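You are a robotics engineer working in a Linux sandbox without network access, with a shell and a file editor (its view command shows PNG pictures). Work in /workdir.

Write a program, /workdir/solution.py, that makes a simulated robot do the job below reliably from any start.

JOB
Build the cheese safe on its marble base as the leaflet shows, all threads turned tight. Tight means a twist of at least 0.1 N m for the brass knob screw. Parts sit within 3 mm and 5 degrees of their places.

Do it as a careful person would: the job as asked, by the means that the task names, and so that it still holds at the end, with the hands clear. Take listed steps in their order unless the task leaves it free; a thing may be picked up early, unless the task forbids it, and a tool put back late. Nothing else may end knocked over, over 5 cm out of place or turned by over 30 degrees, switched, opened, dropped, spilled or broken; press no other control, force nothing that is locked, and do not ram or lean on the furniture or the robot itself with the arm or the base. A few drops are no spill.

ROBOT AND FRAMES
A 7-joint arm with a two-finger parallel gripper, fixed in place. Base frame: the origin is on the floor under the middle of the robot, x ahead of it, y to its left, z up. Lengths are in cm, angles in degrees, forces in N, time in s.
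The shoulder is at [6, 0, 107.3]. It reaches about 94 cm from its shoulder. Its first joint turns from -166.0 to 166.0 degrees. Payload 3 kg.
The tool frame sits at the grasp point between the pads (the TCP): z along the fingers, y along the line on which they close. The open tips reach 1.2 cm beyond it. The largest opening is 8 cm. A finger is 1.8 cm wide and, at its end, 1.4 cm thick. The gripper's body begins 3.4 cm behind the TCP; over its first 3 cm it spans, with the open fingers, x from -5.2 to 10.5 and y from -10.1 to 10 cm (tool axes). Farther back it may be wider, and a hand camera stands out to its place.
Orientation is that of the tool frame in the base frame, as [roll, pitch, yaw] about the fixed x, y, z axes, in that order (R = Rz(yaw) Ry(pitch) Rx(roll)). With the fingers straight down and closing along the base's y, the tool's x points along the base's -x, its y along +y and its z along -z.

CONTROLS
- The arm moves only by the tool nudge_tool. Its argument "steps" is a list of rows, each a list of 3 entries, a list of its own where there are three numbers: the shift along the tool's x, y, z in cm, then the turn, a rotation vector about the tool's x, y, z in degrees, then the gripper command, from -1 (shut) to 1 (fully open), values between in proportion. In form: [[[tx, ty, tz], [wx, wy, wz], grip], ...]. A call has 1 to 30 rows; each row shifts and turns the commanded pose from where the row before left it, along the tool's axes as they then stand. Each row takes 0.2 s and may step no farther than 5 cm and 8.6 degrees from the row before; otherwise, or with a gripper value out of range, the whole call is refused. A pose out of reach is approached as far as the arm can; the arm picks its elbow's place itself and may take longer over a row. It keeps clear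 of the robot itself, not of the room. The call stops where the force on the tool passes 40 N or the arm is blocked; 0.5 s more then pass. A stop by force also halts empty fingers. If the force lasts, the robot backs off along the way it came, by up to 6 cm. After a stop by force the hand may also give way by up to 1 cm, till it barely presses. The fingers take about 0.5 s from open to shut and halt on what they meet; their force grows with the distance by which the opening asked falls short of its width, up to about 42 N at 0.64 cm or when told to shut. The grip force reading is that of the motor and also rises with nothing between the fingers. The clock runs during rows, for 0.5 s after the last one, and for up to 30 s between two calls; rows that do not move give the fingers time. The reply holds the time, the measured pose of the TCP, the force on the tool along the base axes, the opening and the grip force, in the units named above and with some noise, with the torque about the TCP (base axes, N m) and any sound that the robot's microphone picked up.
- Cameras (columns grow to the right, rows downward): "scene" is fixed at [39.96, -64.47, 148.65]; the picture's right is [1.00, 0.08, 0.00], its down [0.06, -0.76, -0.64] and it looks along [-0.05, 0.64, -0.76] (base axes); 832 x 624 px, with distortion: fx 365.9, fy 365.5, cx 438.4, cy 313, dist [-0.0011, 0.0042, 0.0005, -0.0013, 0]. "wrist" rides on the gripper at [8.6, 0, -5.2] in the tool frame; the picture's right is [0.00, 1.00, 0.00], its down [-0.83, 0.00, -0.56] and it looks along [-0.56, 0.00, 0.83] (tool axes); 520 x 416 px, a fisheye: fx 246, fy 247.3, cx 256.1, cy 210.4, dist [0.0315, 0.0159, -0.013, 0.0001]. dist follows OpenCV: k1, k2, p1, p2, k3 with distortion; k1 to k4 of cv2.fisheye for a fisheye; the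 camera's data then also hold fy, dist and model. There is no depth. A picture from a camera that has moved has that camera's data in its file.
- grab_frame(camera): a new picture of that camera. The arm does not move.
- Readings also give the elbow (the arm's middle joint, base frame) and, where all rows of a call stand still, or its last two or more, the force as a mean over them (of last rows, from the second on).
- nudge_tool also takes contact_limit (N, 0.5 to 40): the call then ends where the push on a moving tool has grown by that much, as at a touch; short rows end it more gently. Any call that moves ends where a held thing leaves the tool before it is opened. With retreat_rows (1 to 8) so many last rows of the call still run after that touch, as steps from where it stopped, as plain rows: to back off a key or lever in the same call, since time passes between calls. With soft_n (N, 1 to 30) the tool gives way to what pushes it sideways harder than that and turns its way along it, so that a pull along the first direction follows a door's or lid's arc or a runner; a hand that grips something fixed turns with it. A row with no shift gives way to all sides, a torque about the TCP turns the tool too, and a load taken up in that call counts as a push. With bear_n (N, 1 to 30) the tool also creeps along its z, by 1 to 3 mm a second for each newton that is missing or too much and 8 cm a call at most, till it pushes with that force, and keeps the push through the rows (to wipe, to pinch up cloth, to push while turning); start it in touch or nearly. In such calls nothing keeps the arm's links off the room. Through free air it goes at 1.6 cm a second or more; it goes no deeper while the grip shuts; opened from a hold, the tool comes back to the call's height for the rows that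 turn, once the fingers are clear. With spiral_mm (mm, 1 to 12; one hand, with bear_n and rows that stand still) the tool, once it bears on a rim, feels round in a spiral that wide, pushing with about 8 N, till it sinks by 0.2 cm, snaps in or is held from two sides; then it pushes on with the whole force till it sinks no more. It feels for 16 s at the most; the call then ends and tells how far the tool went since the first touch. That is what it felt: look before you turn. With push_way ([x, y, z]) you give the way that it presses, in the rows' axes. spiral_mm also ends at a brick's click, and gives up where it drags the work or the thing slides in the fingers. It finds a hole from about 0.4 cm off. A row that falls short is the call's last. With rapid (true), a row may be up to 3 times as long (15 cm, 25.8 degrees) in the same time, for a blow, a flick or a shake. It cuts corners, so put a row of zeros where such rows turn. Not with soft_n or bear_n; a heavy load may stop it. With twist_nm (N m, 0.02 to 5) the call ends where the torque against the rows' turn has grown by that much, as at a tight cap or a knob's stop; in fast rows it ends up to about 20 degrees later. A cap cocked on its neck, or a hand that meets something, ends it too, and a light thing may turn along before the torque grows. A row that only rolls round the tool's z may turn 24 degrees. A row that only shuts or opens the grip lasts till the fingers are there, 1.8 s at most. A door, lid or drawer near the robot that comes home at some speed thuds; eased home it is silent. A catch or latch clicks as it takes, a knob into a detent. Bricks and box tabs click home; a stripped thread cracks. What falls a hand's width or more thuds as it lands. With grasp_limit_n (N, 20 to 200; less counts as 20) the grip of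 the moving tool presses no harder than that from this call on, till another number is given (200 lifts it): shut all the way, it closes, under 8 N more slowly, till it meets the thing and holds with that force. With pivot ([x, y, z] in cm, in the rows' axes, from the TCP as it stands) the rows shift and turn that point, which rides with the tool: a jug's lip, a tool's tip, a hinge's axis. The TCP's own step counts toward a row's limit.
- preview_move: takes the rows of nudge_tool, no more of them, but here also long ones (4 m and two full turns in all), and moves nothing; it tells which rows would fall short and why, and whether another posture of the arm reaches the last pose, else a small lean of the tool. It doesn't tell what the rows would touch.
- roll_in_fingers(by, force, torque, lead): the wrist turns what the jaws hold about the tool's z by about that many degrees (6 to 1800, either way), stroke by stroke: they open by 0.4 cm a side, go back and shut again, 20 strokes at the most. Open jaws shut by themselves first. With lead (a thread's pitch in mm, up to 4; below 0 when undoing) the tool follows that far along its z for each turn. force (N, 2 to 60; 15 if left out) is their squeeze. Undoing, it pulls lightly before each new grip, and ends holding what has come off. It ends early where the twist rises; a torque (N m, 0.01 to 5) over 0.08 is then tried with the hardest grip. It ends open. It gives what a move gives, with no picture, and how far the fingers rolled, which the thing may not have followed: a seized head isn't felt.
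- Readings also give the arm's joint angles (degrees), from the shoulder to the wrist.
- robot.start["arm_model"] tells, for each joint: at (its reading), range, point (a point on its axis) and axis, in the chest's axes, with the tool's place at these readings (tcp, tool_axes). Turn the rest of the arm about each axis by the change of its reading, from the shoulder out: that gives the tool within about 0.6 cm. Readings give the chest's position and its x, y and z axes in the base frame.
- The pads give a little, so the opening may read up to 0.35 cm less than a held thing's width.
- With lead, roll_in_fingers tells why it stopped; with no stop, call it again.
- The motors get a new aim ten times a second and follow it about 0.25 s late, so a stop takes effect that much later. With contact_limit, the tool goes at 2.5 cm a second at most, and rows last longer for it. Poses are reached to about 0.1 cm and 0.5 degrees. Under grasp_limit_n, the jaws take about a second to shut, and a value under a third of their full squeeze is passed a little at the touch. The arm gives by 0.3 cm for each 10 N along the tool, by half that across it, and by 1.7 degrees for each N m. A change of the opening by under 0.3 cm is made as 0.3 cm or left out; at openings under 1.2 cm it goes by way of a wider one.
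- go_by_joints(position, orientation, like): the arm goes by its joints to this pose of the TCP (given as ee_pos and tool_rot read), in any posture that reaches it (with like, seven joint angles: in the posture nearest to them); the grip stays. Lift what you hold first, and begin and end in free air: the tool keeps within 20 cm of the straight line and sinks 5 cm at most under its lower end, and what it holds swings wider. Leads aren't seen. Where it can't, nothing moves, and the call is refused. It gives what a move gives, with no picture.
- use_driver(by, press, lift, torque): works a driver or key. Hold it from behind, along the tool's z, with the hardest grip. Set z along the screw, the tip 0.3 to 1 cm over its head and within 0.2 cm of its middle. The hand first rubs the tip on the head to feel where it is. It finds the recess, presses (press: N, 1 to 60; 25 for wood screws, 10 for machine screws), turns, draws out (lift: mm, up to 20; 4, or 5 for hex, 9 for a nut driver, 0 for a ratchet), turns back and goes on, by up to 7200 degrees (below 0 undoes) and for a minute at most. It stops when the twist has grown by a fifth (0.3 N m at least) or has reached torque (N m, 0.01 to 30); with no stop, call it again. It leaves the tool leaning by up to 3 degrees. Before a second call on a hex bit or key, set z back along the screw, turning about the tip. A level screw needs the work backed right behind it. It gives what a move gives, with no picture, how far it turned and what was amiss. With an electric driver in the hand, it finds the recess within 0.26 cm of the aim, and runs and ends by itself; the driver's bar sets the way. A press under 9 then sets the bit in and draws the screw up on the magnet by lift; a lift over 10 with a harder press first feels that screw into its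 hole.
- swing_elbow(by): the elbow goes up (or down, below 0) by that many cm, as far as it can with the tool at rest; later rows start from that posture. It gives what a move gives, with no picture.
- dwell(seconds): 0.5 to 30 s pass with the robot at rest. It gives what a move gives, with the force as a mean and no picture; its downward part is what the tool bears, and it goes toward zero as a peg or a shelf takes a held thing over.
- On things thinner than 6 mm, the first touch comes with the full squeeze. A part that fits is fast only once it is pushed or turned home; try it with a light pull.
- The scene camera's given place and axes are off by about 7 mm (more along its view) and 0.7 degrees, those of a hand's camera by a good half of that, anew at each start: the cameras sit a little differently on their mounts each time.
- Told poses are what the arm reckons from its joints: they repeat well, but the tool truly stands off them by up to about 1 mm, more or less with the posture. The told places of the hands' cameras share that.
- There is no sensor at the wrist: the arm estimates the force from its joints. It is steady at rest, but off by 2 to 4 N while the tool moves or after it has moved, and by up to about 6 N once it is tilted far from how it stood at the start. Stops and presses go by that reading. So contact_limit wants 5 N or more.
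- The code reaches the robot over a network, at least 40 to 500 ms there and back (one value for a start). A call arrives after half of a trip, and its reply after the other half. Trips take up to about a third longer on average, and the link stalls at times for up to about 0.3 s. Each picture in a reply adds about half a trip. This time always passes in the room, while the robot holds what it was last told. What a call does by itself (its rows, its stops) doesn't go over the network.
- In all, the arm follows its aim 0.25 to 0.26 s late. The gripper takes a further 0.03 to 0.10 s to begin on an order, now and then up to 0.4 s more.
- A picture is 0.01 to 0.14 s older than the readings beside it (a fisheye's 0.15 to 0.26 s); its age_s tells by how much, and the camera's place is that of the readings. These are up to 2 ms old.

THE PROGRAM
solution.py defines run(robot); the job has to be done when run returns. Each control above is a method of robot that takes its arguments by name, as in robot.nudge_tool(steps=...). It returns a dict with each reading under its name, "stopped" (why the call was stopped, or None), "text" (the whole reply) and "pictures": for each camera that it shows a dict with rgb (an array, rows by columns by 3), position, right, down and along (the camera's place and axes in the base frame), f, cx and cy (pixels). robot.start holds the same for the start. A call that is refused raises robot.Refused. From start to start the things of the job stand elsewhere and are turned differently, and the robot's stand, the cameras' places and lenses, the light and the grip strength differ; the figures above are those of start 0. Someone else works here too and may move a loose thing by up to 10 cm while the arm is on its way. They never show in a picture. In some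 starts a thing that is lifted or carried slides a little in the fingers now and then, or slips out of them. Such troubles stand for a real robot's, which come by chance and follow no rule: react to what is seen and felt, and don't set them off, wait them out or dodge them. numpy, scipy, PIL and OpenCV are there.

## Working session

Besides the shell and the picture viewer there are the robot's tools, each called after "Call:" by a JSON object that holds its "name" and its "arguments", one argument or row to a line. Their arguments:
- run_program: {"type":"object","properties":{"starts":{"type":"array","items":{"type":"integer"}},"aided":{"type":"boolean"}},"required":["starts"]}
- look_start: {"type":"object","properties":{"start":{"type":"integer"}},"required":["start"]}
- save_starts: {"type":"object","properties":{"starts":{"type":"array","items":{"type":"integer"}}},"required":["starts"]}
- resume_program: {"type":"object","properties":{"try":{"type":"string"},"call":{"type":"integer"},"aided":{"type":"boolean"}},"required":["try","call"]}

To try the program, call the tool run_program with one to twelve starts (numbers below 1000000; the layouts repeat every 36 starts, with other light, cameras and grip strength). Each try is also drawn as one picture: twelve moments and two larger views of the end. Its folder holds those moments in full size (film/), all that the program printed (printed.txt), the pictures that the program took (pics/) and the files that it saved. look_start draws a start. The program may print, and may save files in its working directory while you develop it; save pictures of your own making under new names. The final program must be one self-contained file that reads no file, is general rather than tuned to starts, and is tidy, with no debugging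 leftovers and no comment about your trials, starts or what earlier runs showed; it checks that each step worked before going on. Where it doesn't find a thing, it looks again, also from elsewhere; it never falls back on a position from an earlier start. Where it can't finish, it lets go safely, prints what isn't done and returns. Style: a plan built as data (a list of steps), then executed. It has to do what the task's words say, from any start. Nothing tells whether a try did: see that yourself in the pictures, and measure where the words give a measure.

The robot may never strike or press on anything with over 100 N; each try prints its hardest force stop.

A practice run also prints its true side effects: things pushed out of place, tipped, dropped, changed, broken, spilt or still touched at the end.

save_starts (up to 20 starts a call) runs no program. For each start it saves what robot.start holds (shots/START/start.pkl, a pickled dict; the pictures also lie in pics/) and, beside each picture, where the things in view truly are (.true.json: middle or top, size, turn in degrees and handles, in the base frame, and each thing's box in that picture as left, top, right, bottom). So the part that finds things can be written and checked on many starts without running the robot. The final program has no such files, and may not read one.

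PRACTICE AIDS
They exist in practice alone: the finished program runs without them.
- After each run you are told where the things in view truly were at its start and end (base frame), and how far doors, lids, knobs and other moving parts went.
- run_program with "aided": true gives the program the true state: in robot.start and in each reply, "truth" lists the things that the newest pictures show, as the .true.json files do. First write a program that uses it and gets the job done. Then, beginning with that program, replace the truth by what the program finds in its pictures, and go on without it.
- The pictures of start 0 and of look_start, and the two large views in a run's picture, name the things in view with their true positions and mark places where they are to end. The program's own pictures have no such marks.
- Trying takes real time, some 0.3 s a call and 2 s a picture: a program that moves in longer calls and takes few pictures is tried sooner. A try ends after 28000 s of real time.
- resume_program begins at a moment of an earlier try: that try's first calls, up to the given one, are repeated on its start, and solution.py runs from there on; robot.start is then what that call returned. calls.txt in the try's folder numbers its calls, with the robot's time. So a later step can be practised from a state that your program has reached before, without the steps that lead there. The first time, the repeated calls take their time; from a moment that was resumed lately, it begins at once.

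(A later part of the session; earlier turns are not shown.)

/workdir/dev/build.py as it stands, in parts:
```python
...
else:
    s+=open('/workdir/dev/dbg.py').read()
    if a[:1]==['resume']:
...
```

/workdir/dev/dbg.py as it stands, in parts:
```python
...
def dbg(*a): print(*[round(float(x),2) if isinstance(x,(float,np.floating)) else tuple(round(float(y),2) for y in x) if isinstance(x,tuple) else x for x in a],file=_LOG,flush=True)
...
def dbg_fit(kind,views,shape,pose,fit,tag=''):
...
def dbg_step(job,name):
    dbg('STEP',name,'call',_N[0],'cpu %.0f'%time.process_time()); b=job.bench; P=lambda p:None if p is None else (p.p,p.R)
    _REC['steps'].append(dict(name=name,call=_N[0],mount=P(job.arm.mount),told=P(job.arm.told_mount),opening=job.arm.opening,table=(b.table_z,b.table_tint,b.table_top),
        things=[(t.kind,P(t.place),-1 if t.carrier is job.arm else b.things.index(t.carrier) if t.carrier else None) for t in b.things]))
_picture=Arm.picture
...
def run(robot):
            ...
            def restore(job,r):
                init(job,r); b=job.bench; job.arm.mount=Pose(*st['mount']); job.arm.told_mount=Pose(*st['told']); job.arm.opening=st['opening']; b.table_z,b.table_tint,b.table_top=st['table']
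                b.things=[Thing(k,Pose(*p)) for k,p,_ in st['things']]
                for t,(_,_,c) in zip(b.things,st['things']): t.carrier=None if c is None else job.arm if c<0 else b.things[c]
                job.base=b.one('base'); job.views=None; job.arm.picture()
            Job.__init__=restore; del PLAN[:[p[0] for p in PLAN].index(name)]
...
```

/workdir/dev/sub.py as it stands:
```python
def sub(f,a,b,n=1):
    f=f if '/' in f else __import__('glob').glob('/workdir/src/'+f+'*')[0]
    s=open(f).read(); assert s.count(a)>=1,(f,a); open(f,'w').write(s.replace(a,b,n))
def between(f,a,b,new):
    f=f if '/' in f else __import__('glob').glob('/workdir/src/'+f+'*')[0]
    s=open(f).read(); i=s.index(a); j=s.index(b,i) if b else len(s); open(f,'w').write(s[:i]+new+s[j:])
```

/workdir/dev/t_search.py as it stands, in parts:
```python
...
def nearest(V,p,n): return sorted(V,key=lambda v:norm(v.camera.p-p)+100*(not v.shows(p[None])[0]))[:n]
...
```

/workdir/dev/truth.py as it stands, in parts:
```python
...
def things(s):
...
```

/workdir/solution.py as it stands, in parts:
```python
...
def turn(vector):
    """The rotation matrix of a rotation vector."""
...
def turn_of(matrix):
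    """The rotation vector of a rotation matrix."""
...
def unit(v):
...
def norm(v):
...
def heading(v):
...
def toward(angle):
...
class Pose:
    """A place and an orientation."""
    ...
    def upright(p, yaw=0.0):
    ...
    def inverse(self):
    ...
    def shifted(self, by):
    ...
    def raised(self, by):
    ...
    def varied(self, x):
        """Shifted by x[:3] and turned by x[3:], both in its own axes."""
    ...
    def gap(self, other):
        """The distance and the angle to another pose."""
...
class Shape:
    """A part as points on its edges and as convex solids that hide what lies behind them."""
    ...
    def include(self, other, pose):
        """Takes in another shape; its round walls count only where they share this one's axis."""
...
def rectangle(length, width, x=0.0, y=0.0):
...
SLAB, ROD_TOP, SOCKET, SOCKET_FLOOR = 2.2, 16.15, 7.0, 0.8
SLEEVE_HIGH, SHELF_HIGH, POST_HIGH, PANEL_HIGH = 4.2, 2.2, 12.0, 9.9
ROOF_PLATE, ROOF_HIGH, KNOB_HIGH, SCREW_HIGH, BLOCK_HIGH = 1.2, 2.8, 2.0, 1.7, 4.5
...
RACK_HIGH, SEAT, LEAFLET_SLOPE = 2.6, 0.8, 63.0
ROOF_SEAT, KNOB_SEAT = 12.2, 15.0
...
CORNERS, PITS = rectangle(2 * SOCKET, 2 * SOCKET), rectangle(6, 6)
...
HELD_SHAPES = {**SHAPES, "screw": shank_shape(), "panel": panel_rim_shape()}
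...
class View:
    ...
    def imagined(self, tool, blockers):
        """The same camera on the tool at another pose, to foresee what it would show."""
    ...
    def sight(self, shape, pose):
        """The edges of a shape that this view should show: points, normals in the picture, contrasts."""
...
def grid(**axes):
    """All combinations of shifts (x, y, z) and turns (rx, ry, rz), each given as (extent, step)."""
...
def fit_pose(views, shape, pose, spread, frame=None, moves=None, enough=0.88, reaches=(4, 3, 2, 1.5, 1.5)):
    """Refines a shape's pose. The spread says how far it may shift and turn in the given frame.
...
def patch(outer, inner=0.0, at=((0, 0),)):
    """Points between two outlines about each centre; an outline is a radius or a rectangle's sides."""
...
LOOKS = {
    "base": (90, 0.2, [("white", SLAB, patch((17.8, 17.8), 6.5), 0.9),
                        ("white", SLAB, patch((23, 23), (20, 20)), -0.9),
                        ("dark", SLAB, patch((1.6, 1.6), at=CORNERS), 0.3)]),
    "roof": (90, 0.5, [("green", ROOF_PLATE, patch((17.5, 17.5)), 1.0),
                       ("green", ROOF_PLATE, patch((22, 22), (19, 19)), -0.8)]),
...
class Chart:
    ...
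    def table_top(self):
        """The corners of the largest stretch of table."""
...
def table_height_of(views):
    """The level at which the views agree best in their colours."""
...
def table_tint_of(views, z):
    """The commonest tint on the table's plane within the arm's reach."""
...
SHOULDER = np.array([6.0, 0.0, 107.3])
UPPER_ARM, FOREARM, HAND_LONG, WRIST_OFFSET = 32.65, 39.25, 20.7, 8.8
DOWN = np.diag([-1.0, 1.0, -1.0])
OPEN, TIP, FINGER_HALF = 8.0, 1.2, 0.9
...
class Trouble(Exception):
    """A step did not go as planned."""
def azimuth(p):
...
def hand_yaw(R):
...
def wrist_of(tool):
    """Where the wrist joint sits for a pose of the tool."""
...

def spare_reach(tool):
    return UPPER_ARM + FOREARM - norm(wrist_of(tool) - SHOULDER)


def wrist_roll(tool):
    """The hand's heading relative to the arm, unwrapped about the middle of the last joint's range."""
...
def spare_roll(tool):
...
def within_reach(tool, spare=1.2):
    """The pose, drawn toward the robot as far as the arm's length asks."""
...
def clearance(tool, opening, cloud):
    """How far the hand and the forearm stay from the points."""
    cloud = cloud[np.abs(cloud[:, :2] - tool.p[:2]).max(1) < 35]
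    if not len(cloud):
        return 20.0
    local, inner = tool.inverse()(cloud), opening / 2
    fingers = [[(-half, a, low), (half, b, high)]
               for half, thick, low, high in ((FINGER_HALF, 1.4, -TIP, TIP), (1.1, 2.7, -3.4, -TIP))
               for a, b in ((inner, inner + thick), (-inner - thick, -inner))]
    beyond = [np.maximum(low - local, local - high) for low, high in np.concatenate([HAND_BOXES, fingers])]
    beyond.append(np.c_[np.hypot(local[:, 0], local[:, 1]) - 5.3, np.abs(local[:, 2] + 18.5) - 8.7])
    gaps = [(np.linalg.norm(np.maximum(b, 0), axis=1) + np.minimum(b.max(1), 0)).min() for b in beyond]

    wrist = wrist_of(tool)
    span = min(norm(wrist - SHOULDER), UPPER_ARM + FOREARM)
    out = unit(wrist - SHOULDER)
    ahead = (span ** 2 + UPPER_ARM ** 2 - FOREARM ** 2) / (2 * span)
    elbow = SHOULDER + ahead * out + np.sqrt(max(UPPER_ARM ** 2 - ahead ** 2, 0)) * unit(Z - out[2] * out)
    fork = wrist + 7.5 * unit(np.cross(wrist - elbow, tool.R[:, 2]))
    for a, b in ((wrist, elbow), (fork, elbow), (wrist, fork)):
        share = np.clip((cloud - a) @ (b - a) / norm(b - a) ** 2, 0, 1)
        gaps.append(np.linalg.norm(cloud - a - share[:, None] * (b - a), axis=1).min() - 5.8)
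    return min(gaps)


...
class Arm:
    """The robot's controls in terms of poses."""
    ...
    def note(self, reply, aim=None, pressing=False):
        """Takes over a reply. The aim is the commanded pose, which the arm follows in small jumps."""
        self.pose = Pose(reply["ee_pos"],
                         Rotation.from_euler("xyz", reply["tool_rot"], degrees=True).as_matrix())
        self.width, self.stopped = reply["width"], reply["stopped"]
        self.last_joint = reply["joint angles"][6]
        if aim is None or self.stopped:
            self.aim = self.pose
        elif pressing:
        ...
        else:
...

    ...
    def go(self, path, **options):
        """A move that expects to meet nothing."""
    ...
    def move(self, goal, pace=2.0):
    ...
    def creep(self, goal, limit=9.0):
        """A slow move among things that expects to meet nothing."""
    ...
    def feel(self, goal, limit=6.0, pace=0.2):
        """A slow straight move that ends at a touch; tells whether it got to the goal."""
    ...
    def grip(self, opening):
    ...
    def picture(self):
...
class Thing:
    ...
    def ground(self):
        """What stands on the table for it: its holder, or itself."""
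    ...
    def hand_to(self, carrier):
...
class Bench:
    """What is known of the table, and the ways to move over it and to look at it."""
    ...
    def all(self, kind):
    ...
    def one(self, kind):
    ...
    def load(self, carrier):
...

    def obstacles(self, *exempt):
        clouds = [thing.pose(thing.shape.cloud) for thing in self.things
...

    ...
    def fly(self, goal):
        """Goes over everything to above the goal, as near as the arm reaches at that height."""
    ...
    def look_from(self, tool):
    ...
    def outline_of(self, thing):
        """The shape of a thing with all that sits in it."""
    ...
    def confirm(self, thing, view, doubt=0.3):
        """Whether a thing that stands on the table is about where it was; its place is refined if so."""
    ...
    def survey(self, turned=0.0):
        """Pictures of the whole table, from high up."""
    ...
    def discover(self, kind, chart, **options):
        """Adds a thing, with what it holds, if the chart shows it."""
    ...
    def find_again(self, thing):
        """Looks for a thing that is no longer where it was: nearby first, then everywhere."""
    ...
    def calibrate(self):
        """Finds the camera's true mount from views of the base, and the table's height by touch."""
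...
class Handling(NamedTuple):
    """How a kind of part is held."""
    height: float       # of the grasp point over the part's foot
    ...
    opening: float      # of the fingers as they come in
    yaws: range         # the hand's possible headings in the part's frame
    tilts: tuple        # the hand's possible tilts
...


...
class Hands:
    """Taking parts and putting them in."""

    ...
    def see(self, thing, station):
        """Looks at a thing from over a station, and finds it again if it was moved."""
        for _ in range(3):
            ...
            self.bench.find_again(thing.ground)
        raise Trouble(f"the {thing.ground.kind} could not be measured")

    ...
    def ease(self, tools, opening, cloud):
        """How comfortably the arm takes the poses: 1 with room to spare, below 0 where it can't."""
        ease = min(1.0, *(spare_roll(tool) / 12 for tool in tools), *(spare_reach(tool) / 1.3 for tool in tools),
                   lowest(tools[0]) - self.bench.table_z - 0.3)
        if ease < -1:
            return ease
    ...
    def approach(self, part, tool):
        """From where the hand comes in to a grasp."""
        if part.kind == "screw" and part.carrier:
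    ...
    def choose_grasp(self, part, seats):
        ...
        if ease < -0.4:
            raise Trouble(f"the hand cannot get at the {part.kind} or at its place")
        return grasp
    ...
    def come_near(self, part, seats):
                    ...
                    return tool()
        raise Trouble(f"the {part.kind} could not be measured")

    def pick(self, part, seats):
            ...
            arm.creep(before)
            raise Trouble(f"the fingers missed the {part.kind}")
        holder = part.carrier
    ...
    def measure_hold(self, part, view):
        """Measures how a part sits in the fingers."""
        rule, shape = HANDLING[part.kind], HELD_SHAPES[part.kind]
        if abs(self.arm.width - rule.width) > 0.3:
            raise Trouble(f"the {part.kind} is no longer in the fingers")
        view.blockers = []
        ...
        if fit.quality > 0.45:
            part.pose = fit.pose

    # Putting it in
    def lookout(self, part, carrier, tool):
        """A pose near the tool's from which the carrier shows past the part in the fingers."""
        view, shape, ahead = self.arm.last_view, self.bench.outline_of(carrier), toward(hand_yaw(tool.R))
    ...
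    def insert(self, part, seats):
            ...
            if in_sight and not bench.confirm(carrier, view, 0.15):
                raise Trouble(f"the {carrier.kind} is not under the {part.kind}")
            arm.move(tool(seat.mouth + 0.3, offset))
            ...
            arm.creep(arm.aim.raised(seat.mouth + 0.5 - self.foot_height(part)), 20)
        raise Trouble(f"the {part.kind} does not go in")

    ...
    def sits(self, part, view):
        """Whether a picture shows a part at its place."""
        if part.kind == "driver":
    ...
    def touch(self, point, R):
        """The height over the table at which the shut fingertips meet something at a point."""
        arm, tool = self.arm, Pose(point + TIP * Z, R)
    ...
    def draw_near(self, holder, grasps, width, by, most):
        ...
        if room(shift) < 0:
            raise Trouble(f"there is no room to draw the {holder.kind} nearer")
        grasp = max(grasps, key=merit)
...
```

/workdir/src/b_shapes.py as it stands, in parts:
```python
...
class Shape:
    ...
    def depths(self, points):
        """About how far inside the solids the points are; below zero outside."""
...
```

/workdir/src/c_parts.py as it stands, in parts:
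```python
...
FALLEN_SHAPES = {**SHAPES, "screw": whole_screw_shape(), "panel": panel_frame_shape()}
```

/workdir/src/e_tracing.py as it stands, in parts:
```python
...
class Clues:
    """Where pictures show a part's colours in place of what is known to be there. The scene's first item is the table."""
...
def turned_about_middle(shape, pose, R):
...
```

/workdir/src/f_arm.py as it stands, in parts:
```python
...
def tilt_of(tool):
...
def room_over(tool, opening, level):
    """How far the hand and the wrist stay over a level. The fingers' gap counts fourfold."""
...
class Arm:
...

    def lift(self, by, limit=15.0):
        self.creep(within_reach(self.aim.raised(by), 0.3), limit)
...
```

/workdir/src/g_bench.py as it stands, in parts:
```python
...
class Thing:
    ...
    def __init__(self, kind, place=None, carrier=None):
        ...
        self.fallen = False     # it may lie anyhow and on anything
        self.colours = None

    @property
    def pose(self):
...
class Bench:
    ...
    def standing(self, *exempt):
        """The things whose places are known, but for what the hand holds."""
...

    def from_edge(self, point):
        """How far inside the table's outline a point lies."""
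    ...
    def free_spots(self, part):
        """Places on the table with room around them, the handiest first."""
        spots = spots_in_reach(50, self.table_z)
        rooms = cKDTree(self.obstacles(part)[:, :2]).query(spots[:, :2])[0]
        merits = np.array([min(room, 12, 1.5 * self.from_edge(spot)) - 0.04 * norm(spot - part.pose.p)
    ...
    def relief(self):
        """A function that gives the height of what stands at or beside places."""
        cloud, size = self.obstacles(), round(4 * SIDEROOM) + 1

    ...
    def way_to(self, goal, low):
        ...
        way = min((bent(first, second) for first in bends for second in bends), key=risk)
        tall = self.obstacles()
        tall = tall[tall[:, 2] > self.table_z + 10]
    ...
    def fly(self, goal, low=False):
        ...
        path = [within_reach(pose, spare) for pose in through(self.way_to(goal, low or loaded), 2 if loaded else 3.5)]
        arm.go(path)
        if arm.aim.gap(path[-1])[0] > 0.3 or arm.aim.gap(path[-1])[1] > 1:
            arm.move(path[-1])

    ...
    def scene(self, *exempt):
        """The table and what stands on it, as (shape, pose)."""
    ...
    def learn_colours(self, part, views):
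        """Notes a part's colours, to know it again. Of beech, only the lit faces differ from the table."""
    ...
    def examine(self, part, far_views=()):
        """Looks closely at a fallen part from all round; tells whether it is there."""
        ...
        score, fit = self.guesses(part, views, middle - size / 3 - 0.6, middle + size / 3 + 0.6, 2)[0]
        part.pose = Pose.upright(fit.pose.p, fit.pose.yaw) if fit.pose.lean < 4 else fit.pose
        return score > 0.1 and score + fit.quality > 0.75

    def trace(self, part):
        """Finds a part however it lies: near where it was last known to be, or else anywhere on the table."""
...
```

```bash
cd /workdir; cat > src/h_hands.py <<'E'

# ---------------------------------------------------------------------------------- handling

class Handling(NamedTuple):
    """How a kind of part is held."""
    height: float       # of the grasp point over the foot of the standing part
    ledge: float        # of the surface under the fingertips over that foot
    width: float        # that the fingers read when they hold it
    opening: float      # of the fingers as they come in
    yaws: range         # the hand's possible headings in the part's frame
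    tilts: tuple        # the hand's possible tilts
    play: tuple         # how much the part may shift and turn in the fingers, in the tool's axes
    pinches: tuple      # the heights at which it can be taken when it has fallen over


ANY_YAW, ANY_TILT = range(0, 360, 10), (0, 10, 15, -10, -15, -20, -24, -28, -32, -36, -40, -45)
ROUND_PLAY = (0.3, 0.1, 0.05, 0.5, 1, 0)
HANDLING = {
    "sleeve": Handling(3.3, 0.0, 2.3, 4.0, ANY_YAW, ANY_TILT, ROUND_PLAY, (2.1, 3.3)),
    "shelf": Handling(2.1, 0.6, 2.7, 4.4, ANY_YAW, ANY_TILT, ROUND_PLAY, (1.5,)),
    "post": Handling(10.5, 0.0, 2.17, 3.6, range(0, 360, 90), (0,), (0.2, 0.1, 0.04, 0.7, 1, 1), (8, 10.5, 6, 3)),
    "panel": Handling(9.8, 0.0, 0.55, 2.2, range(180, 181), (0,), (0.2, 0.03, 0.04, 0.3, 0.7, 0.3), (9.2,)),
    "roof": Handling(2.55, ROOF_PLATE, 4.27, 6.4, ANY_YAW, ANY_TILT, (0.2, 0.1, 0.04, 0.3, 0.7, 1), (2.1,)),
    "knob": Handling(1.6, 0.0, 3.3, 5.0, ANY_YAW, ANY_TILT, ROUND_PLAY, (0.9,)),
    "screw": Handling(2.75, 1.3, 0.9, 2.4, range(0, 360, 5), (10, -10), (0.3, 0.15, 0.03, 2, 2, 0), (1.45, 0.6)),
    "driver": Handling(17.7, 0.0, 3.15, 5.0, range(0, 360, 90), (0,), (0.1, 0.05, 0.04, 0.7, 1, 0), (16.5, 18)),
}
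# The turns that leave a part as it was.
SYMMETRIES = {"sleeve": [UPSIDE_DOWN], "post": [UPSIDE_DOWN], "panel": [turn(180 * axis) for axis in (X, Y, Z)]}
# Where on the pads a fallen part may be pinched, in the tool's frame.
PADS = [np.array([x, 0, z]) for x in (0, -0.35, 0.35, -0.62, 0.62) for z in (0, 0.45, 0.75, 0.92)]
HOLDER_HIGH = {"stand": SLAB, "rack": RACK_HIGH, "block": BLOCK_HIGH}
STEEPEST = np.cos(np.radians(72))
SLID_IN_FINGERS = grid(x=(1.0, 0.1), z=(1.7, 0.1), ry=(10, 1)) - (0, 0, 1.2, 0, 0, 0)
SPUN_IN_FINGERS = grid(x=(0.45, 0.15), z=(0.72, 0.12), ry=(7.5, 1.5), rz=(10, 1)) - (0, 0, 0.6, 0, 0, 0)
LEANT_IN_HOLE = grid(rx=(5, 0.4), ry=(5, 0.4))
# Sideways offsets that are tried in turn when a part does not go in.
OFFSETS = [0.1 * np.array([x, y, 0]) for x, y in ((0, 0), (0, 0), (0, 1), (0, -1), (1, 0), (-1, 0), (1, 1), (-1, -1),
                                                  (1, -1), (-1, 1), (0, 2), (0, -2), (2, 0), (-2, 0))]


class Seat(NamedTuple):
    """Where a part can be put. A lift is the part's height over that place."""
    carrier: Thing      # None for the table
    place: Pose
    mouth: float        # the lift at which it enters
    drop: float = 0.0   # the highest lift at which it may be let go

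    def pose(self, lift=0.0):
        return (self.carrier.pose @ self.place if self.carrier else self.place).raised(lift)

    def lift_of(self, part):
        return part.pose.p[2] - self.pose().p[2]

    def turned(self, step):
        """The seat with the part turned about its axis by each multiple of the step."""
        return [self._replace(place=self.place @ Pose(R=turn(yaw * Z))) for yaw in range(0, 360, step)]


def grasps_of(kind, pose):
    """The ways to hold a part that is at a pose, each as a cost and the tool's pose in the part's frame."""
    rule = HANDLING[kind]
    if pose.lean < 15:
        for tilt in rule.tilts:
            tips = TIP * np.cos(np.radians(tilt)) + FINGER_HALF * np.sin(np.radians(abs(tilt)))
            for yaw in rule.yaws[1::2] if kind == "driver" else rule.yaws:
                yield 0.006 * abs(tilt), Pose(max(rule.height, rule.ledge + tips + 0.12) * Z, pointing(yaw, tilt))
        return
    slopes = {yaw: abs(pose.R[2] @ toward(yaw + 90)) for yaw in rule.yaws if yaw % 10 == 0}
    for yaw in (yaw for yaw, slope in slopes.items() if slope < min(slopes.values()) + 0.1):
        for R in (pointing(yaw, tilt) for tilt in range(-180, 180, 10)):
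            down = -pose.R[2] @ R[:, 2]
            for rank, height in enumerate(rule.pinches) if down > STEEPEST else ():
                for pad in PADS:
                    yield 0.4 * (1 - down) + 0.05 * rank + 0.2 * pad @ pad, Pose(height * Z - R @ pad, R)


class Hands:
    """Taking parts and putting them in."""

    def __init__(self, bench):
        self.arm, self.bench = bench.arm, bench
        self.goals = self.bound_for = None      # the seats that the part in hand may go to, and the chosen one
        self.mishaps = 0                        # since that part was taken

    @property
    def held(self):
        return next(iter(self.bench.load(self.arm)), None)

    def see(self, thing, station):
        """Looks at a thing from over a station, and finds it again if it was moved."""
        for _ in range(3):
            view = self.bench.look_from(station())
            if self.bench.confirm(thing.ground, view):
                return view
            self.bench.find_again(thing.ground)
        raise Trouble(f"the {thing.ground.kind} could not be measured")

    # Choosing a grasp

    def tip_gap(self, tool, opening, others):
        """How far the fingertips stay from the table and from the other things."""
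        tips = tool([(x, y, TIP) for x, y in rectangle(2 * FINGER_HALF, opening) + rectangle(2 * FINGER_HALF, opening + 2.8)])
        return min(tips[:, 2].min() - self.bench.table_z, -others.depths(tips).max())

    def ease(self, tools, opening, others, floor=-np.inf):
        """How comfortably the arm takes the poses: 1 with room to spare, below 0 where it can't.

        It looks no further once the result is below the floor.
        """
        def measures():
            for tool in tools:
                yield min(spare_reach(tool) / 1.3, room_over(tool, opening, self.bench.table_z))
                yield spare_roll(tool) / 12
            yield 4 * self.tip_gap(tools[0], opening, others)
            for tool in tools + [within_reach(tools[-1].raised(7))]:
                yield clearance(tool, opening, others.cloud) / 1.5

        ease = 1.0
        for measure in measures():
            ease = min(ease, measure)
            if ease < floor:
                break
        return ease

    def approach(self, part, tool):
        """From where the hand comes in to a grasp."""
        if part.kind == "screw" and not part.fallen:
            return tool.shifted(3 * part.carrier.pose.R @ -Y + 2 * Z)
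        return tool.varied([0, 0, -4.5, 0, 0, 0])

    def best_seat(self, part, grasp, seats, others, floor=-np.inf):
        """The easiest of the seats to reach with a grasp, with its ease; None if all are below the floor."""
        best = floor, None
        for seat in seats:
            up = seat.place.R[2] @ grasp.R
            if -up[2] > STEEPEST - 0.1 and abs(up[1]) < 0.2:
                tools = [seat.pose(lift) @ grasp for lift in (seat.drop, seat.mouth + 0.5)]
                cost = 0.0002 * abs(wrist_roll(tools[0]))
                ease = self.ease(tools, HANDLING[part.kind].opening, others, best[0] + cost) - cost
                best = max(best, (ease, seat), key=lambda entry: entry[0])
        return best

    def best_grasp(self, part, seats, least):
        """The best grasp for taking a part to one of the seats, with the part's pose that it goes by."""
        opening, others = HANDLING[part.kind].opening, self.bench.surroundings(part)
        in_holder = part.kind == "screw" and not part.fallen
        beside = self.bench.surroundings(part, part.carrier) if in_holder else others
        poses = [turned_about_middle(part.shape, part.pose, R) for R in [np.eye(3)] + SYMMETRIES.get(part.kind, [])]
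        poses = [pose for pose in poses if pose.lean < 15] or poses
        ups = np.array([seat.place.R[2] for seat in seats])
        options = [(cost + 0.0002 * abs(wrist_roll(pose @ grasp)), pose, grasp) for pose in poses
                   for cost, grasp in grasps_of(part.kind, pose) if (-ups @ grasp.R[:, 2]).max() > STEEPEST]
        merit, best = -np.inf, None
        for cost, pose, grasp in sorted(options, key=lambda option: option[0]):
            tool, floor = pose @ grasp, max(least, merit + cost)
            if floor > 0.98:
                break
            ease = self.ease([tool, self.approach(part, tool)], opening, beside, floor)
            if pose.lean >= 15 and ease > floor:
                ease = min(ease, clearance(grasp, opening, part.shape.cloud) / 0.6)
            if ease > floor:
                ease = min(ease, self.best_seat(part, grasp, seats, others, floor)[0])
            if ease > floor:
                merit, best = ease - cost, (pose, grasp)
                chosen = ease
        dbg("grasp", part.kind, *(best and ("yaw", hand_yaw(best[1].R), "tilt", tilt_of(best[1]), (chosen, tilt_of(best[0] @ best[1])), best[1].p) or ["none", len(options)]))
        return best

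    def rests(self, part):
        """Where a part can be set down upright."""
        if part.kind in ("panel", "screw", "driver"):
            return part.home.turned(180 if part.kind == "panel" else 30)
        return [seat for spot in self.bench.free_spots(part) for seat in Seat(None, Pose(spot), 0.7).turned(30)]

    def beds(self, part):
        """Where a fallen part can be laid down so that a slanting hand gets at its top."""
        others, rule, beds = self.bench.surroundings(part), HANDLING[part.kind], []
        for spot in self.bench.free_spots(part) if part.kind not in ("shelf", "roof", "panel") else ():
            for yaw in range(0, 360, 30):
                R = turn(yaw * Z) @ turn(90 * Y)
                bed = Pose(spot - R @ part.shape.middle + part.shape.cloud[:, 0].max() * Z, R)
                tools = [Pose(bed(rule.pinches[0] * Z) + 2 * Z, pointing(yaw + flip, tilt))
                         for flip, tilt in ((180, 40), (0, -50))]
                if max(self.ease([tool], rule.opening, others, 0.6) for tool in tools) > 0.6:
                    beds += Seat(None, bed, 0.7).turned(max(10, rule.yaws.step))
        return beds

    def plan(self, part, seats):
        """A grasp and the seats that it serves: the given ones, or else places from which to take the part anew."""
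        over = part.fallen and 15 < part.pose.lean < (165 if part.kind in SYMMETRIES else 181)
        choices = [lambda: [] if over and part.kind == "post" else seats]
        if part.fallen:
            choices += [lambda: self.rests(part), lambda: self.beds(part) if over else []]
        for least in (0.2, 0.0) if part.fallen else (-0.4,):
            for goals in (choice() for choice in choices):
                best = goals and self.best_grasp(part, goals, least)
                if best:
                    part.pose, self.goals = best[0], goals
                    return best[1]
        raise Trouble(f"the hand cannot get at the {part.kind} or at its place")

    # Taking a part

    def come_near(self, part, seats):
        """Brings the open hand close to a part, measuring it on the way, and returns the grasp."""
        arm, bench, rule = self.arm, self.bench, HANDLING[part.kind]
        arm.grip(rule.opening if part.kind == "screw" else min(OPEN, rule.opening + 2))
        for _ in range(4):
            grasp, planned = self.plan(part, seats), part.pose
            views = [self.see(part, lambda: self.approach(part, part.pose @ grasp))]
            if planned.gap(part.pose)[0] < 1.0 and planned.gap(part.pose)[1] < 10:
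                arm.creep(self.approach(part, part.pose @ grasp))
                views.append(arm.picture())
                if bench.confirm(part.ground, views[-1], 0.2):
                    if part.colours is None:
                        bench.learn_colours(part, views)
                    return grasp
        raise Trouble(f"the {part.kind} could not be measured")

    def pick(self, part, seats):
        """Takes a part in such a way that it can go into one of the seats, or come nearer to that."""
        arm, rule, holder = self.arm, HANDLING[part.kind], part.carrier
        grasp = self.come_near(part, seats)
        tool = part.pose @ grasp
        before = self.approach(part, tool)
        arm.grip(rule.opening)
        arm.move(before)
        if self.tip_gap(tool, rule.opening, self.bench.surroundings(part)) < (0.4 if part.kind == "screw" else 0.2):
            arm.creep(tool.raised(0.5))
            if arm.feel(tool.raised(-0.75), pace=0.1):
                raise Trouble(f"the fingers did not meet what the {part.kind} rests on")
            arm.move(arm.aim.raised(0.1))
        else:
            arm.creep(tool)
        arm.grip(0)
        dbg("width", part.kind, arm.width)
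        if not rule.width - (0.5 if part.fallen else 0.25) < arm.width < rule.width + 0.25:
            arm.grip(rule.opening)
            arm.creep(before)
            if part.fallen:
                part.lost = True
            raise Trouble(f"the fingers missed the {part.kind}")
        if holder and not part.home:
            part.home = Seat(holder, part.place, HOLDER_HIGH[holder.kind] - part.place.p[2])
        # The shutting fingers centre the part between them and square it up.
        miss = tool.inverse() @ arm.pose
        part.place = (grasp @ Pose(miss.p * (1, 0, 1), turn(turn_of(miss.R) * Y))).inverse()
        part.carrier, self.bound_for, self.mishaps = arm, None, 0
        if holder or part.fallen:
            arm.lift(part.home.mouth + 0.9 if holder else 2)
        if part.kind == "screw" and holder:
            arm.creep(arm.aim.shifted(before.p - tool.p), 15)

    def measure_hold(self, part, view):
        """Measures how a part sits in the fingers."""
        if self.arm.width < 0.25:
            raise Trouble(f"the {part.kind} is no longer in the fingers")
        view.blockers, grasp, cloud = [], part.place.inverse(), part.shape.cloud
        odd = part.fallen and tilt_of(grasp) > 16
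        shape, play = (FALLEN_SHAPES if odd else HELD_SHAPES)[part.kind], HANDLING[part.kind].play
        pinch = part.pose(np.clip(grasp.p[2], 0.2, cloud[:, 2].max() - 0.2) * Z)
        level = Pose(pinch, turn((heading(view.tool.R[:, 1]) - 90) * Z))
        if part.kind == "screw":
            fit = fit_pose([view], shape, part.pose, (0.15, 0.05, 0.03, 0, 2 * odd, 0), level, reaches=(3, 2, 1.5))
        else:
            fit = fit_pose([view], shape, part.pose, play, level, SLID_IN_FINGERS)
        if part.kind == "roof" and fit.quality < 0.8:
            fit = fit_pose([view], shape, part.pose, (0.1, 0.1, 0.1, 0.3, 0.7, 1), level, SPUN_IN_FINGERS)
        dbg_fit(part.kind, [view], shape, part.pose, fit, "held")
        if fit.quality > 0.45:
            part.pose = fit.pose

    # Putting it in

    def lookout(self, part, carrier, tool):
        """A pose near the tool's from which the carrier shows past the part in the fingers."""
        view, shape, ahead = self.arm.last_view, self.bench.outline_of(carrier), toward(hand_yaw(tool.R))

        def merit(pose):
            count = len(view.imagined(pose, [(part.shape, pose @ part.place)]).sight(shape, carrier.pose)[0])
            return min(count, 90) - norm(pose.p - tool.p)

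        return max((within_reach(tool.shifted(by * ahead)) for by in range(3, 22, 2)), key=merit)

    def release_lift(self, part, seat):
        """The least lift at which the hand is still clear of what is around a seat."""
        others, opening, lift = self.bench.surroundings(part), HANDLING[part.kind].opening, seat.drop
        while lift > 0.05 and self.ease([seat.pose(lift - 0.1) @ part.place.inverse()], opening, others, 0.45) > 0.45:
            lift -= 0.1
        return lift

    def insert(self, part):
        """Brings the held part over one of its goals, lowers it until it is in, and lets go."""
        arm, bench = self.arm, self.bench
        seat = self.bound_for = self.best_seat(part, part.place.inverse(), self.goals, bench.surroundings(part))[1]
        if seat is None:
            raise Trouble(f"the {part.kind} has turned in the fingers")
        carrier, in_sight = seat.carrier, seat.carrier and part.kind != "roof"

        def tool(lift, offset=np.zeros(3)):
            return seat.pose(lift).shifted(turn(seat.pose().yaw * Z) @ offset) @ part.place.inverse()

        if in_sight:
            view = self.see(carrier, lambda: tool(seat.mouth))
        else:
            if carrier:
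                self.see(carrier, lambda: self.lookout(part, carrier, tool(seat.mouth + 6.8)))
            view = bench.look_from(tool(seat.mouth))
        self.measure_hold(part, view)
        bench.fly(tool(seat.mouth))
        arm.creep(tool(seat.mouth + 0.5))
        for offset in OFFSETS:
            view = arm.picture()
            self.measure_hold(part, view)
            if in_sight and not bench.confirm(carrier, view, 0.15):
                raise Trouble(f"the {carrier.kind} is not under the {part.kind}")
            arm.move(tool(seat.mouth + 0.3, offset))
            if not arm.feel(tool(seat.mouth - 0.6, offset), 7, 0.15):
                dbg("stuck", part.kind, offset, seat.pose(seat.mouth).inverse()(part.pose.p))
                if not carrier:
                    return self.let_go(part, seat)
            if seat.lift_of(part) < seat.mouth - 0.42:
                release = self.release_lift(part, seat)
                arm.feel(tool(release - 0.35, offset), 9 if carrier else 6, 0.4 if carrier else 0.15)
                dbg("down", part.kind, offset, release, seat.lift_of(part) - release)
                if seat.lift_of(part) < release + 0.25 or not carrier:
                    return self.let_go(part, seat)
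            arm.creep(arm.aim.raised(seat.mouth + 0.5 - seat.lift_of(part)), 20)
        raise Trouble(f"the {part.kind} does not go in")

    def let_go(self, part, seat):
        """Leaves a part in its seat. It counts as lost unless it is then seen there."""
        arm = self.arm
        arm.grip(HANDLING[part.kind].opening)
        part.place, part.carrier, part.fallen = seat.place, seat.carrier, not seat.carrier
        arm.lift(6, 9)
        if part.fallen:
            arm.grip(OPEN)
            part.lost = not self.bench.examine(part)
        elif part.kind != "screw":
            part.lost = not self.sits(part, arm.picture())

    def sits(self, part, view):
        """Whether a picture shows a part at its place."""
        if part.kind == "screw":
            head = part.pose(np.c_[patch(0.4), np.full(len(patch(0.4)), SCREW_HIGH - 0.1)])
            sign = Clues([view], self.bench.scene(part), part.colours).at(head).mean()
            dbg("screw colour", sign)
            return sign > 0.15
        if part.kind == "driver":
            return self.bench.fit(part, [view], (0.1, 0.1, 0.1, 0.7, 0.7, 0), frame=part.pose.raised(2),
                                  moves=LEANT_IN_HOLE).quality > 0.45
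        fit = self.bench.fit(part, [view], (0.08, 0.08, 0.15, 0, 0, 0))
        return fit.quality > 0.5 and abs(fit.x[2]) < 0.3

    def transfer(self, part, seats):
        """Gets a part into one of the seats, by way of resting places where one grasp won't do."""
        for _ in range(5):
            if part.lost:
                self.retrieve(part)
            if part.carrier is seats[0].carrier:
                return
            if part is not self.held:
                self.pick(part, seats)
            self.insert(part)
        raise Trouble(f"the {part.kind} did not get to its place")

    def touch(self, point, R):
        """The height over the table at which the shut fingertips meet something at a point."""
        arm, tool = self.arm, Pose(point + TIP * Z, R)
        arm.grip(0)
        arm.creep(tool.raised(1.5))
        arm.feel(tool.raised(-0.6), 7, 0.15)
        height = arm.pose.p[2] - TIP - self.bench.table_z
        arm.move(arm.aim.raised(2))
        return height

    # After a mishap

    def recover(self):
        """Gets the hand clear. A part that it still holds is kept the first time, and set down the next."""
        arm, part = self.arm, self.held
        arm.grip(0 if part else min(OPEN, max(arm.opening, arm.width + 1.5)))
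        if part and arm.width < 0.25:
            part.hand_to(None)
            part.lost = True
        arm.lift(2.5, 20)
        self.mishaps += 1
        if self.held and self.mishaps > 1:
            self.set_down(part)

    def set_down(self, part):
        self.goals = self.rests(part)
        self.insert(part)

    def retrieve(self, part):
        """Finds a part that got away: in its seat, back in its holder or wherever it fell."""
        arm, bench = self.arm, self.bench
        part.hand_to(None)
        fell = part.pose
        bench.fly(arm.aim)
        arm.grip(OPEN)
        for seat in (self.bound_for, part.home):
            if seat and seat.carrier and norm((seat.pose().p - fell.p)[:2]) < 3:
                view = self.see(seat.carrier, lambda: Pose(seat.pose().p, pointing(azimuth(fell.p))))
                part.place, part.carrier = seat.place, seat.carrier
                if self.sits(part, view):
                    part.lost = part.fallen = False
                    return
                part.place, part.carrier = fell, None
        bench.trace(part)

    # Bringing things within reach

    def way_in(self, holder, by, most):
        """A shift of a holder over free table that brings it nearer to the robot by about so much."""
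        bench = self.bench
        cloud = bench.surroundings(holder, *bench.load(holder)).cloud
        half, inward = holder.shape.cloud[:, :2].max(0), azimuth(holder.pose.p) + 180

        def room(shift):
            beyond = [np.abs(holder.pose.shifted(share * shift).inverse()(cloud)[:, :2]) - half
                      for share in (0.3, 0.65, 1)]
            corners = holder.pose.shifted(shift)([(x, y, 0) for x, y in rectangle(*2 * half)])
            return min(1.5, min(map(bench.from_edge, corners)) + 1, *(b.max(1).min() for b in beyond))

        shifts = [min(most, by / np.cos(np.radians(off))) * toward(inward + off) for off in range(-60, 61, 5)]
        shift = max(shifts, key=lambda s: room(s) - 0.1 * norm(s) + 2 * s @ toward(inward))
        dbg("draw", holder.kind, shift, room(shift))
        if room(shift) < 0:
            raise Trouble(f"there is no room to draw the {holder.kind} nearer")
        return shift

    def slide(self, holder, shift, grasps, width, *gripped):
        """Slides a holder over the table by one of the grasps, given in its frame."""
        arm, bench, opening = self.arm, self.bench, min(OPEN, width + 2)
        others = bench.surroundings(holder, *gripped)

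        def merit(grasp):
            tool = holder.pose @ grasp
            return (min(self.ease([tool], opening, others), spare_reach(tool.shifted(shift)))
                    - 0.002 * abs(wrist_roll(tool)) - 0.004 * tilt_of(tool))

        grasp = max(grasps, key=merit)
        dbg("slide", holder.kind, shift, merit(grasp), tilt_of(grasp))
        arm.grip(opening)
        self.see(holder, lambda: holder.pose @ grasp)
        arm.creep(within_reach((holder.pose @ grasp).raised(4), 0.3))
        arm.creep(holder.pose @ grasp)
        arm.grip(0)
        start = arm.pose.p
        if abs(arm.width - width) < 0.3:
            arm.feel(arm.aim.shifted(shift), 30, 0.25)
        arm.grip(opening)
        holder.pose = holder.pose.shifted((arm.pose.p - start) * (1, 1, 0))
        arm.lift(5, 9)
        self.see(holder, lambda: holder.pose @ grasp)
E
cat > src/i_job.py <<'E'

# --------------------------------------------------------------------------------------- job

KNOB_TOP = KNOB_SEAT + KNOB_HIGH
POST_TOP = SOCKET_FLOOR + POST_HIGH
# For the parts that go over the rod: the height of the foot at the end, and the farthest that it may drop.
ON_ROD = {"sleeve": (SLAB, 11), "shelf": (SLAB + SLEEVE_HIGH, 7), "roof": (ROOF_SEAT, 0), "knob": (KNOB_SEAT, 0.3)}
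TWIST = 0.35            # N m, for the knob screw
BLOCK_GRASPS = [Pose((0, -4.3, 4.0), pointing(yaw, sign * tilt))
                for yaw, sign in ((90, 1), (-90, -1)) for tilt in range(0, 46, 5)]


class Job:
    """The steps of the job. Each raises Trouble if it did not work, and can then be run again."""

    def __init__(self, robot):
        self.robot, self.arm = robot, Arm(robot)
        self.bench = Bench(self.arm)
        self.hands = Hands(self.bench)
        self.base = self.views = self.block_was = None

    def find_base(self):
        bench = self.bench
        self.views = bench.survey()
        bench.things, bench.table_z = [], table_height_of(self.views)
        bench.table_tint = table_tint_of(self.views, bench.table_z)
        chart = bench.chart(self.views)
        bench.table_top = chart.table_top()
        if not bench.discover("base", chart, rough=True):
            raise Trouble("the base was not found")
        self.base = bench.one("base")
        if not bench.calibrate():
            raise Trouble("the base could not be measured")

    def find_parts(self):
        bench = self.bench
        chart = bench.chart(self.views or bench.survey(turned=-8))
        self.views = None
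        missing = [kind for kind in LOOKS if not bench.all(kind) and not bench.discover(kind, chart)]
        if set(missing) - {"leaflet"}:
            raise Trouble("not found: " + ", ".join(missing))

    def slide_on(self, kind):
        height, drop = ON_ROD[kind]
        seat = Seat(self.base, Pose(height * Z), ROD_TOP - height, drop)
        self.hands.transfer(self.bench.one(kind), seat.turned(90 if kind == "roof" else 30))

    def bring_base_near(self):
        """Draws the base nearer by its rod if the hand could not get over its far side."""
        base, hands = self.base, self.hands
        lack = 0.4 - min(spare_reach(Pose(base.pose(SOCKET * toward(yaw) + (POST_TOP + PANEL_HIGH + 0.5) * Z), DOWN))
                         for yaw in range(0, 360, 90))
        if lack > 0:
            grasps = [Pose((ROD_TOP - 1.6) * Z, pointing(yaw, tilt)) for yaw in ANY_YAW for tilt in (0, 15, 30)]
            hands.slide(base, hands.way_in(base, lack + 0.8, 14), grasps, 1.3)

    def next_of(self, kind):
        """Of the parts of a kind that are not in the safe, one that is astray, or else the nearest."""
        return min((part for part in self.bench.all(kind) if part.lost or part.carrier is not self.base),
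                   key=lambda part: (isinstance(part.carrier, Thing) and not part.lost, norm(part.pose.p - SHOULDER)))

    def views_round(self, thing):
        self.arm.grip(OPEN)
        return [self.hands.see(thing, lambda: Pose(thing.pose.p, pointing(azimuth(thing.pose.p) + yaw)))
                for yaw in (-35, 55, 145)]

    def read_grooves(self):
        """Finds which way each post's grooves face."""
        bench, stand = self.bench, self.bench.one("stand")
        views = self.views_round(stand)
        for post in bench.load(stand):
            fits = [bench.fit(post, views, (0.15, 0.15, 0.03, 0.5, 0.5, 2), post.pose @ Pose.upright((0, 0, 0), yaw))
                    for yaw in range(0, 360, 90)]
            post.pose = max(fits, key=lambda fit: fit.quality).pose

    def set_post(self, corner):
        x, y = corner
        place = Pose.upright((x, y, SOCKET_FLOOR), heading((-x, -y)) - 45)
        self.hands.transfer(self.next_of("post"), [Seat(self.base, place, SLAB - SOCKET_FLOOR)])

    def measure_posts(self):
        views = self.views_round(self.base)
        for post in self.bench.all("post"):
            post.pose = self.bench.fit(post, views, (0.02, 0.02, 0.02, 0.5, 0.5, 1)).pose

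    def bring_rack_near(self):
        """Draws the rack nearer by its nearest panel if the hand could not get at the farthest."""
        rack, rule, panel = self.bench.one("rack"), HANDLING["panel"], self.next_of("panel")
        lack = 0.4 - min(spare_reach(Pose(panel.pose(rule.height * Z), DOWN)) for panel in self.bench.load(rack))
        if lack > 0:
            grasps = [panel.place @ Pose(rule.height * Z, pointing(yaw)) for yaw in (0, 180)]
            self.hands.slide(rack, self.hands.way_in(rack, lack + 0.8, 4.5), grasps, rule.width, panel)

    def set_panel(self, side):
        tops = [min((post.place(POST_HIGH * Z) for post in self.bench.all("post")),
                    key=lambda top: norm(top[:2] - CORNERS[corner % 4])) for corner in (side, side + 1)]
        place = Pose.upright((*(tops[0] + tops[1])[:2] / 2, SLAB), heading(tops[1] - tops[0]))
        self.hands.transfer(self.next_of("panel"), Seat(self.base, place, POST_TOP - SLAB, 3).turned(180))

    def bring_block_near(self):
        """Draws the screwdriver's block nearer if the hand could not lift the screwdriver out."""
        block, driver = self.bench.one("block"), self.bench.one("driver")
        lack = 0.4 - spare_reach(Pose(driver.pose((HANDLING["driver"].height + BLOCK_HIGH + 0.4) * Z), DOWN))
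        if lack > 0:
            self.block_was = self.block_was or block.pose
            self.hands.slide(block, self.hands.way_in(block, lack + 0.5, 9), BLOCK_GRASPS, 5.9)

    def push_block_back(self):
        block = self.bench.one("block")
        if self.block_was and norm(self.block_was.p - block.pose.p) > 2.5:
            self.hands.slide(block, (self.block_was.p - block.pose.p) * (1, 1, 0), BLOCK_GRASPS, 5.9)

    def set_screw(self):
        """Puts the screw into the knob, turns it down with the fingers and feels how high its head stands."""
        arm, hands, base, screw = self.arm, self.hands, self.base, self.bench.one("screw")
        hands.transfer(screw, Seat(base, Pose((KNOB_TOP - 0.9) * Z), 0.9, 0.4).turned(30))

        def tool():
            return Pose(base.pose((KNOB_TOP + 1.75) * Z), pointing(azimuth(base.pose.p) + 45))

        hands.see(base, tool)
        arm.grip(2.2)
        arm.creep(tool().raised(3))
        self.bench.confirm(base, arm.picture(), 0.15)
        arm.move(tool().raised(3))
        arm.creep(tool())
        arm.grip(0)
        if arm.width < 0.25:
            screw.lost = True
            raise Trouble("the screw is not in the knob")
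        for _ in range(3):
            arm.note(self.robot.roll_in_fingers(by=720, force=15, torque=0.06, lead=0.8))
            if arm.stopped:
                break
        arm.grip(2.2)
        arm.lift(4, 9)
        top = hands.touch(base.pose((KNOB_TOP + 0.4) * Z), tool().R) - KNOB_TOP
        dbg("screw top", top)
        screw.lost = top < 0.15
        if not 0.15 < top < 0.65:
            raise Trouble("the screw did not run in")
        screw.place = Pose((KNOB_TOP - 1.3) * Z)

    def take_driver(self):
        """Takes the screwdriver from its block, along its axis."""
        arm, bench, hands, driver = self.arm, self.bench, self.hands, self.bench.one("driver")
        if driver.home:
            hands.transfer(driver, hands.rests(driver))
        arm.grip(OPEN)
        views = []
        for yaw in (0, 90):
            R = min((pointing(driver.pose.yaw + yaw + flip) for flip in (0, 180)),
                    key=lambda R: abs(wrist_roll(Pose(driver.pose.p, R)) - 45))
            views.append(hands.see(driver, lambda: Pose(driver.pose.p - 2 * toward(hand_yaw(R)), R)))
        home = driver.home or Seat(driver.carrier, driver.place, BLOCK_HIGH - driver.place.p[2], 0.5)
        driver.pose = bench.fit(driver, views, (0.1, 0.1, 0.05, 0.7, 0.7, 0), frame=driver.pose.raised(2),
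                                moves=LEANT_IN_HOLE).pose
        driver.home = home
        hands.pick(driver, home.turned(180))

    def tighten(self):
        arm, bench, hands, base, driver = self.arm, self.bench, self.hands, self.base, self.bench.one("driver")
        rule = HANDLING["driver"]
        self.take_driver()

        def tool(offset=np.zeros(3)):
            R = pointing(azimuth(base.pose.p) + 45)
            return Pose(base.pose(offset + (KNOB_TOP + 1.0) * Z) - R @ driver.place.p, R)

        def check_hold(view):
            hands.measure_hold(driver, view)
            if arm.width < rule.width - 0.3 or tilt_of(driver.place) > 3:
                raise Trouble("the screwdriver has shifted in the fingers")

        check_hold(hands.see(base, tool))
        for offset in OFFSETS[:6]:
            arm.creep(tool())
            view = arm.picture()
            check_hold(view)
            bench.confirm(base, view, 0.15)
            arm.move(tool(offset))
            reply = self.robot.use_driver(by=720, press=10, lift=4, torque=TWIST)
            arm.note(reply)
            depth = driver.pose.p[2] - base.pose.p[2] - KNOB_TOP
            dbg("driven", reply.get("turned"), arm.stopped, depth)
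            arm.move(arm.aim.raised(1.5))
            if "twist" in (reply["stopped"] or "") and depth < 0.15:
                return
        raise Trouble("the screw did not come tight")

    def return_driver(self):
        driver = self.bench.one("driver")
        self.hands.transfer(driver, self.hands.rests(driver))

    def withdraw(self):
        """Sets down what the hand still holds, and takes the hand up and away."""
        arm, part = self.arm, self.hands.held
        if part:
            spot = next(self.bench.free_spots(part))
            self.bench.fly(Pose(spot, arm.aim.R))
            arm.feel(arm.aim.raised(spot[2] - part.pose(part.shape.cloud)[:, 2].min() - 1), 7, 0.3)
            arm.grip(HANDLING[part.kind].opening)
            part.hand_to(None)
        self.bench.fly(arm.aim)


PLAN = ([("find the base", Job.find_base), ("find the parts", Job.find_parts),
         ("slide the sleeve over the rod", Job.slide_on, "sleeve"),
         ("slide the shelf over the rod", Job.slide_on, "shelf"),
         ("bring the base within reach", Job.bring_base_near),
         ("see how the posts are turned", Job.read_grooves)]
        + [(f"set post {i + 1}", Job.set_post, corner) for i, corner in enumerate(CORNERS)]
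        + [("measure the posts", Job.measure_posts), ("bring the panels within reach", Job.bring_rack_near)]
        + [(f"slide in panel {side + 1}", Job.set_panel, side) for side in range(4)]
        + [("put on the roof", Job.slide_on, "roof"), ("put on the knob", Job.slide_on, "knob"),
           ("bring the screwdriver within reach", Job.bring_block_near),
           ("run the screw into the knob", Job.set_screw), ("tighten the screw", Job.tighten),
           ("put the screwdriver back", Job.return_driver), ("push its block back", Job.push_block_back),
           ("take the hand away", Job.withdraw)])


def attempt(job, name, step, *arguments):
    """Runs a step until it has worked, five times at the most; tells whether it did."""
    dbg_step(job, name)
    for count in range(5):
        try:
            if count:
                job.hands.recover()
            step(job, *arguments)
            return True
        except (Trouble, job.robot.Refused) as trouble:
            print(f"{name}: {trouble}")
            dbg("TROUBLE", name, trouble)
    return False


def run(robot):
    job = Job(robot)
    for index, entry in enumerate(PLAN):
        if not attempt(job, *entry):
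            attempt(job, *PLAN[-1])
            print("Not done: " + "; ".join(name for name, *_ in PLAN[index:-1]) + ".")
            return
    print("The cheese safe is built.")
E
python3 - <<'E'
exec(open('/workdir/dev/sub.py').read())
sub('g_','''        self.colours = None

''','''        self.colours = None     # how common each colour is on it
        self.home = None        # its seat in the holder that it was taken from

''')
between('g_','    def obstacles(self','    def from_edge','''    def surroundings(self, *exempt):
        """All standing things as one shape."""
        shape = Shape()
        for thing in self.standing(*exempt):
            shape.include(thing.shape, thing.pose)
        return shape

''')
sub('g_','self.obstacles(part)[:, :2]','self.surroundings(part).cloud[:, :2]')
sub('g_','cloud, size = self.obstacles(),','cloud, size = self.surroundings().cloud,')
sub('g_','tall = self.obstacles()','tall = self.surroundings().cloud')
sub('g_','''        arm.go(path)
        if arm.aim''','''        arm.go(path)
        arm.raise_elbow()
        if arm.aim''')
sub('f_','''def spare_reach(tool):''','''def elbow_of(wrist):
    """Where the elbow sits when it is at its highest."""
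    span, out = min(norm(wrist - SHOULDER), UPPER_ARM + FOREARM), unit(wrist - SHOULDER)
    ahead = (span ** 2 + UPPER_ARM ** 2 - FOREARM ** 2) / (2 * span)
    return SHOULDER + ahead * out + np.sqrt(max(UPPER_ARM ** 2 - ahead ** 2, 0)) * unit(Z - out[2] * out)


def spare_reach(tool):''')
between('f_','    span = min(norm(wrist - SHOULDER), UPPER_ARM + FOREARM)\n    out','    fork = ','    elbow = elbow_of(wrist)\n')
sub('f_','''        self.last_joint = reply["joint angles"][6]''','''        self.last_joint, self.elbow = reply["joint angles"][6], reply["elbow"]''')
sub('f_','''    def lift(self''','''    def raise_elbow(self):
        """Brings the elbow back up if it has swivelled aside."""
        sag = elbow_of(wrist_of(self.pose))[2] - self.elbow[2]
        if sag > 4 and tilt_of(self.pose) < 30:
            dbg("elbow", sag)
            self.note(self.robot.swing_elbow(by=sag), self.aim)

    def lift(self''')
sub('g_','''        part.pose = Pose.upright(fit.pose.p, fit.pose.yaw) if fit.pose.lean < 4 else fit.pose
''','''        part.pose = fit.pose
''')
sub('/workdir/dev/dbg.py','''else None) for t in b.things]))''','''else None) for t in b.things],
        extra=[(t.lost,t.fallen,None if t.colours is None else (np.flatnonzero(t.colours>1e-6).astype(np.int32),t.colours[t.colours>1e-6]),t.home and (b.things.index(t.home.carrier),P(t.home.place),t.home.mouth,t.home.drop)) for t in b.things] if name.startswith(('tighten','put the screwd','push')) else [], was=P(job.block_was)))''')
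sub('/workdir/dev/dbg.py','''                job.base=b.one('base');''','''                for t,(l,f,c,h) in zip(b.things,st.get('extra',[])):
                    t.lost,t.fallen=l,f; t.home=h and Seat(b.things[h[0]],Pose(*h[1]),h[2],h[3])
                    if c: t.colours=np.zeros(np.prod(BINS),np.float32); t.colours[c[0]]=c[1]
                job.block_was=st.get('was') and Pose(*st['was'])
                if job.hands.held: job.hands.goals=job.hands.rests(job.hands.held)
                job.base=b.one('base');''')
E
python3 dev/build.py; python3 -m pyflakes solution.py 2>&1 | head
```

```text
python3.13: No module named pyflakes
```

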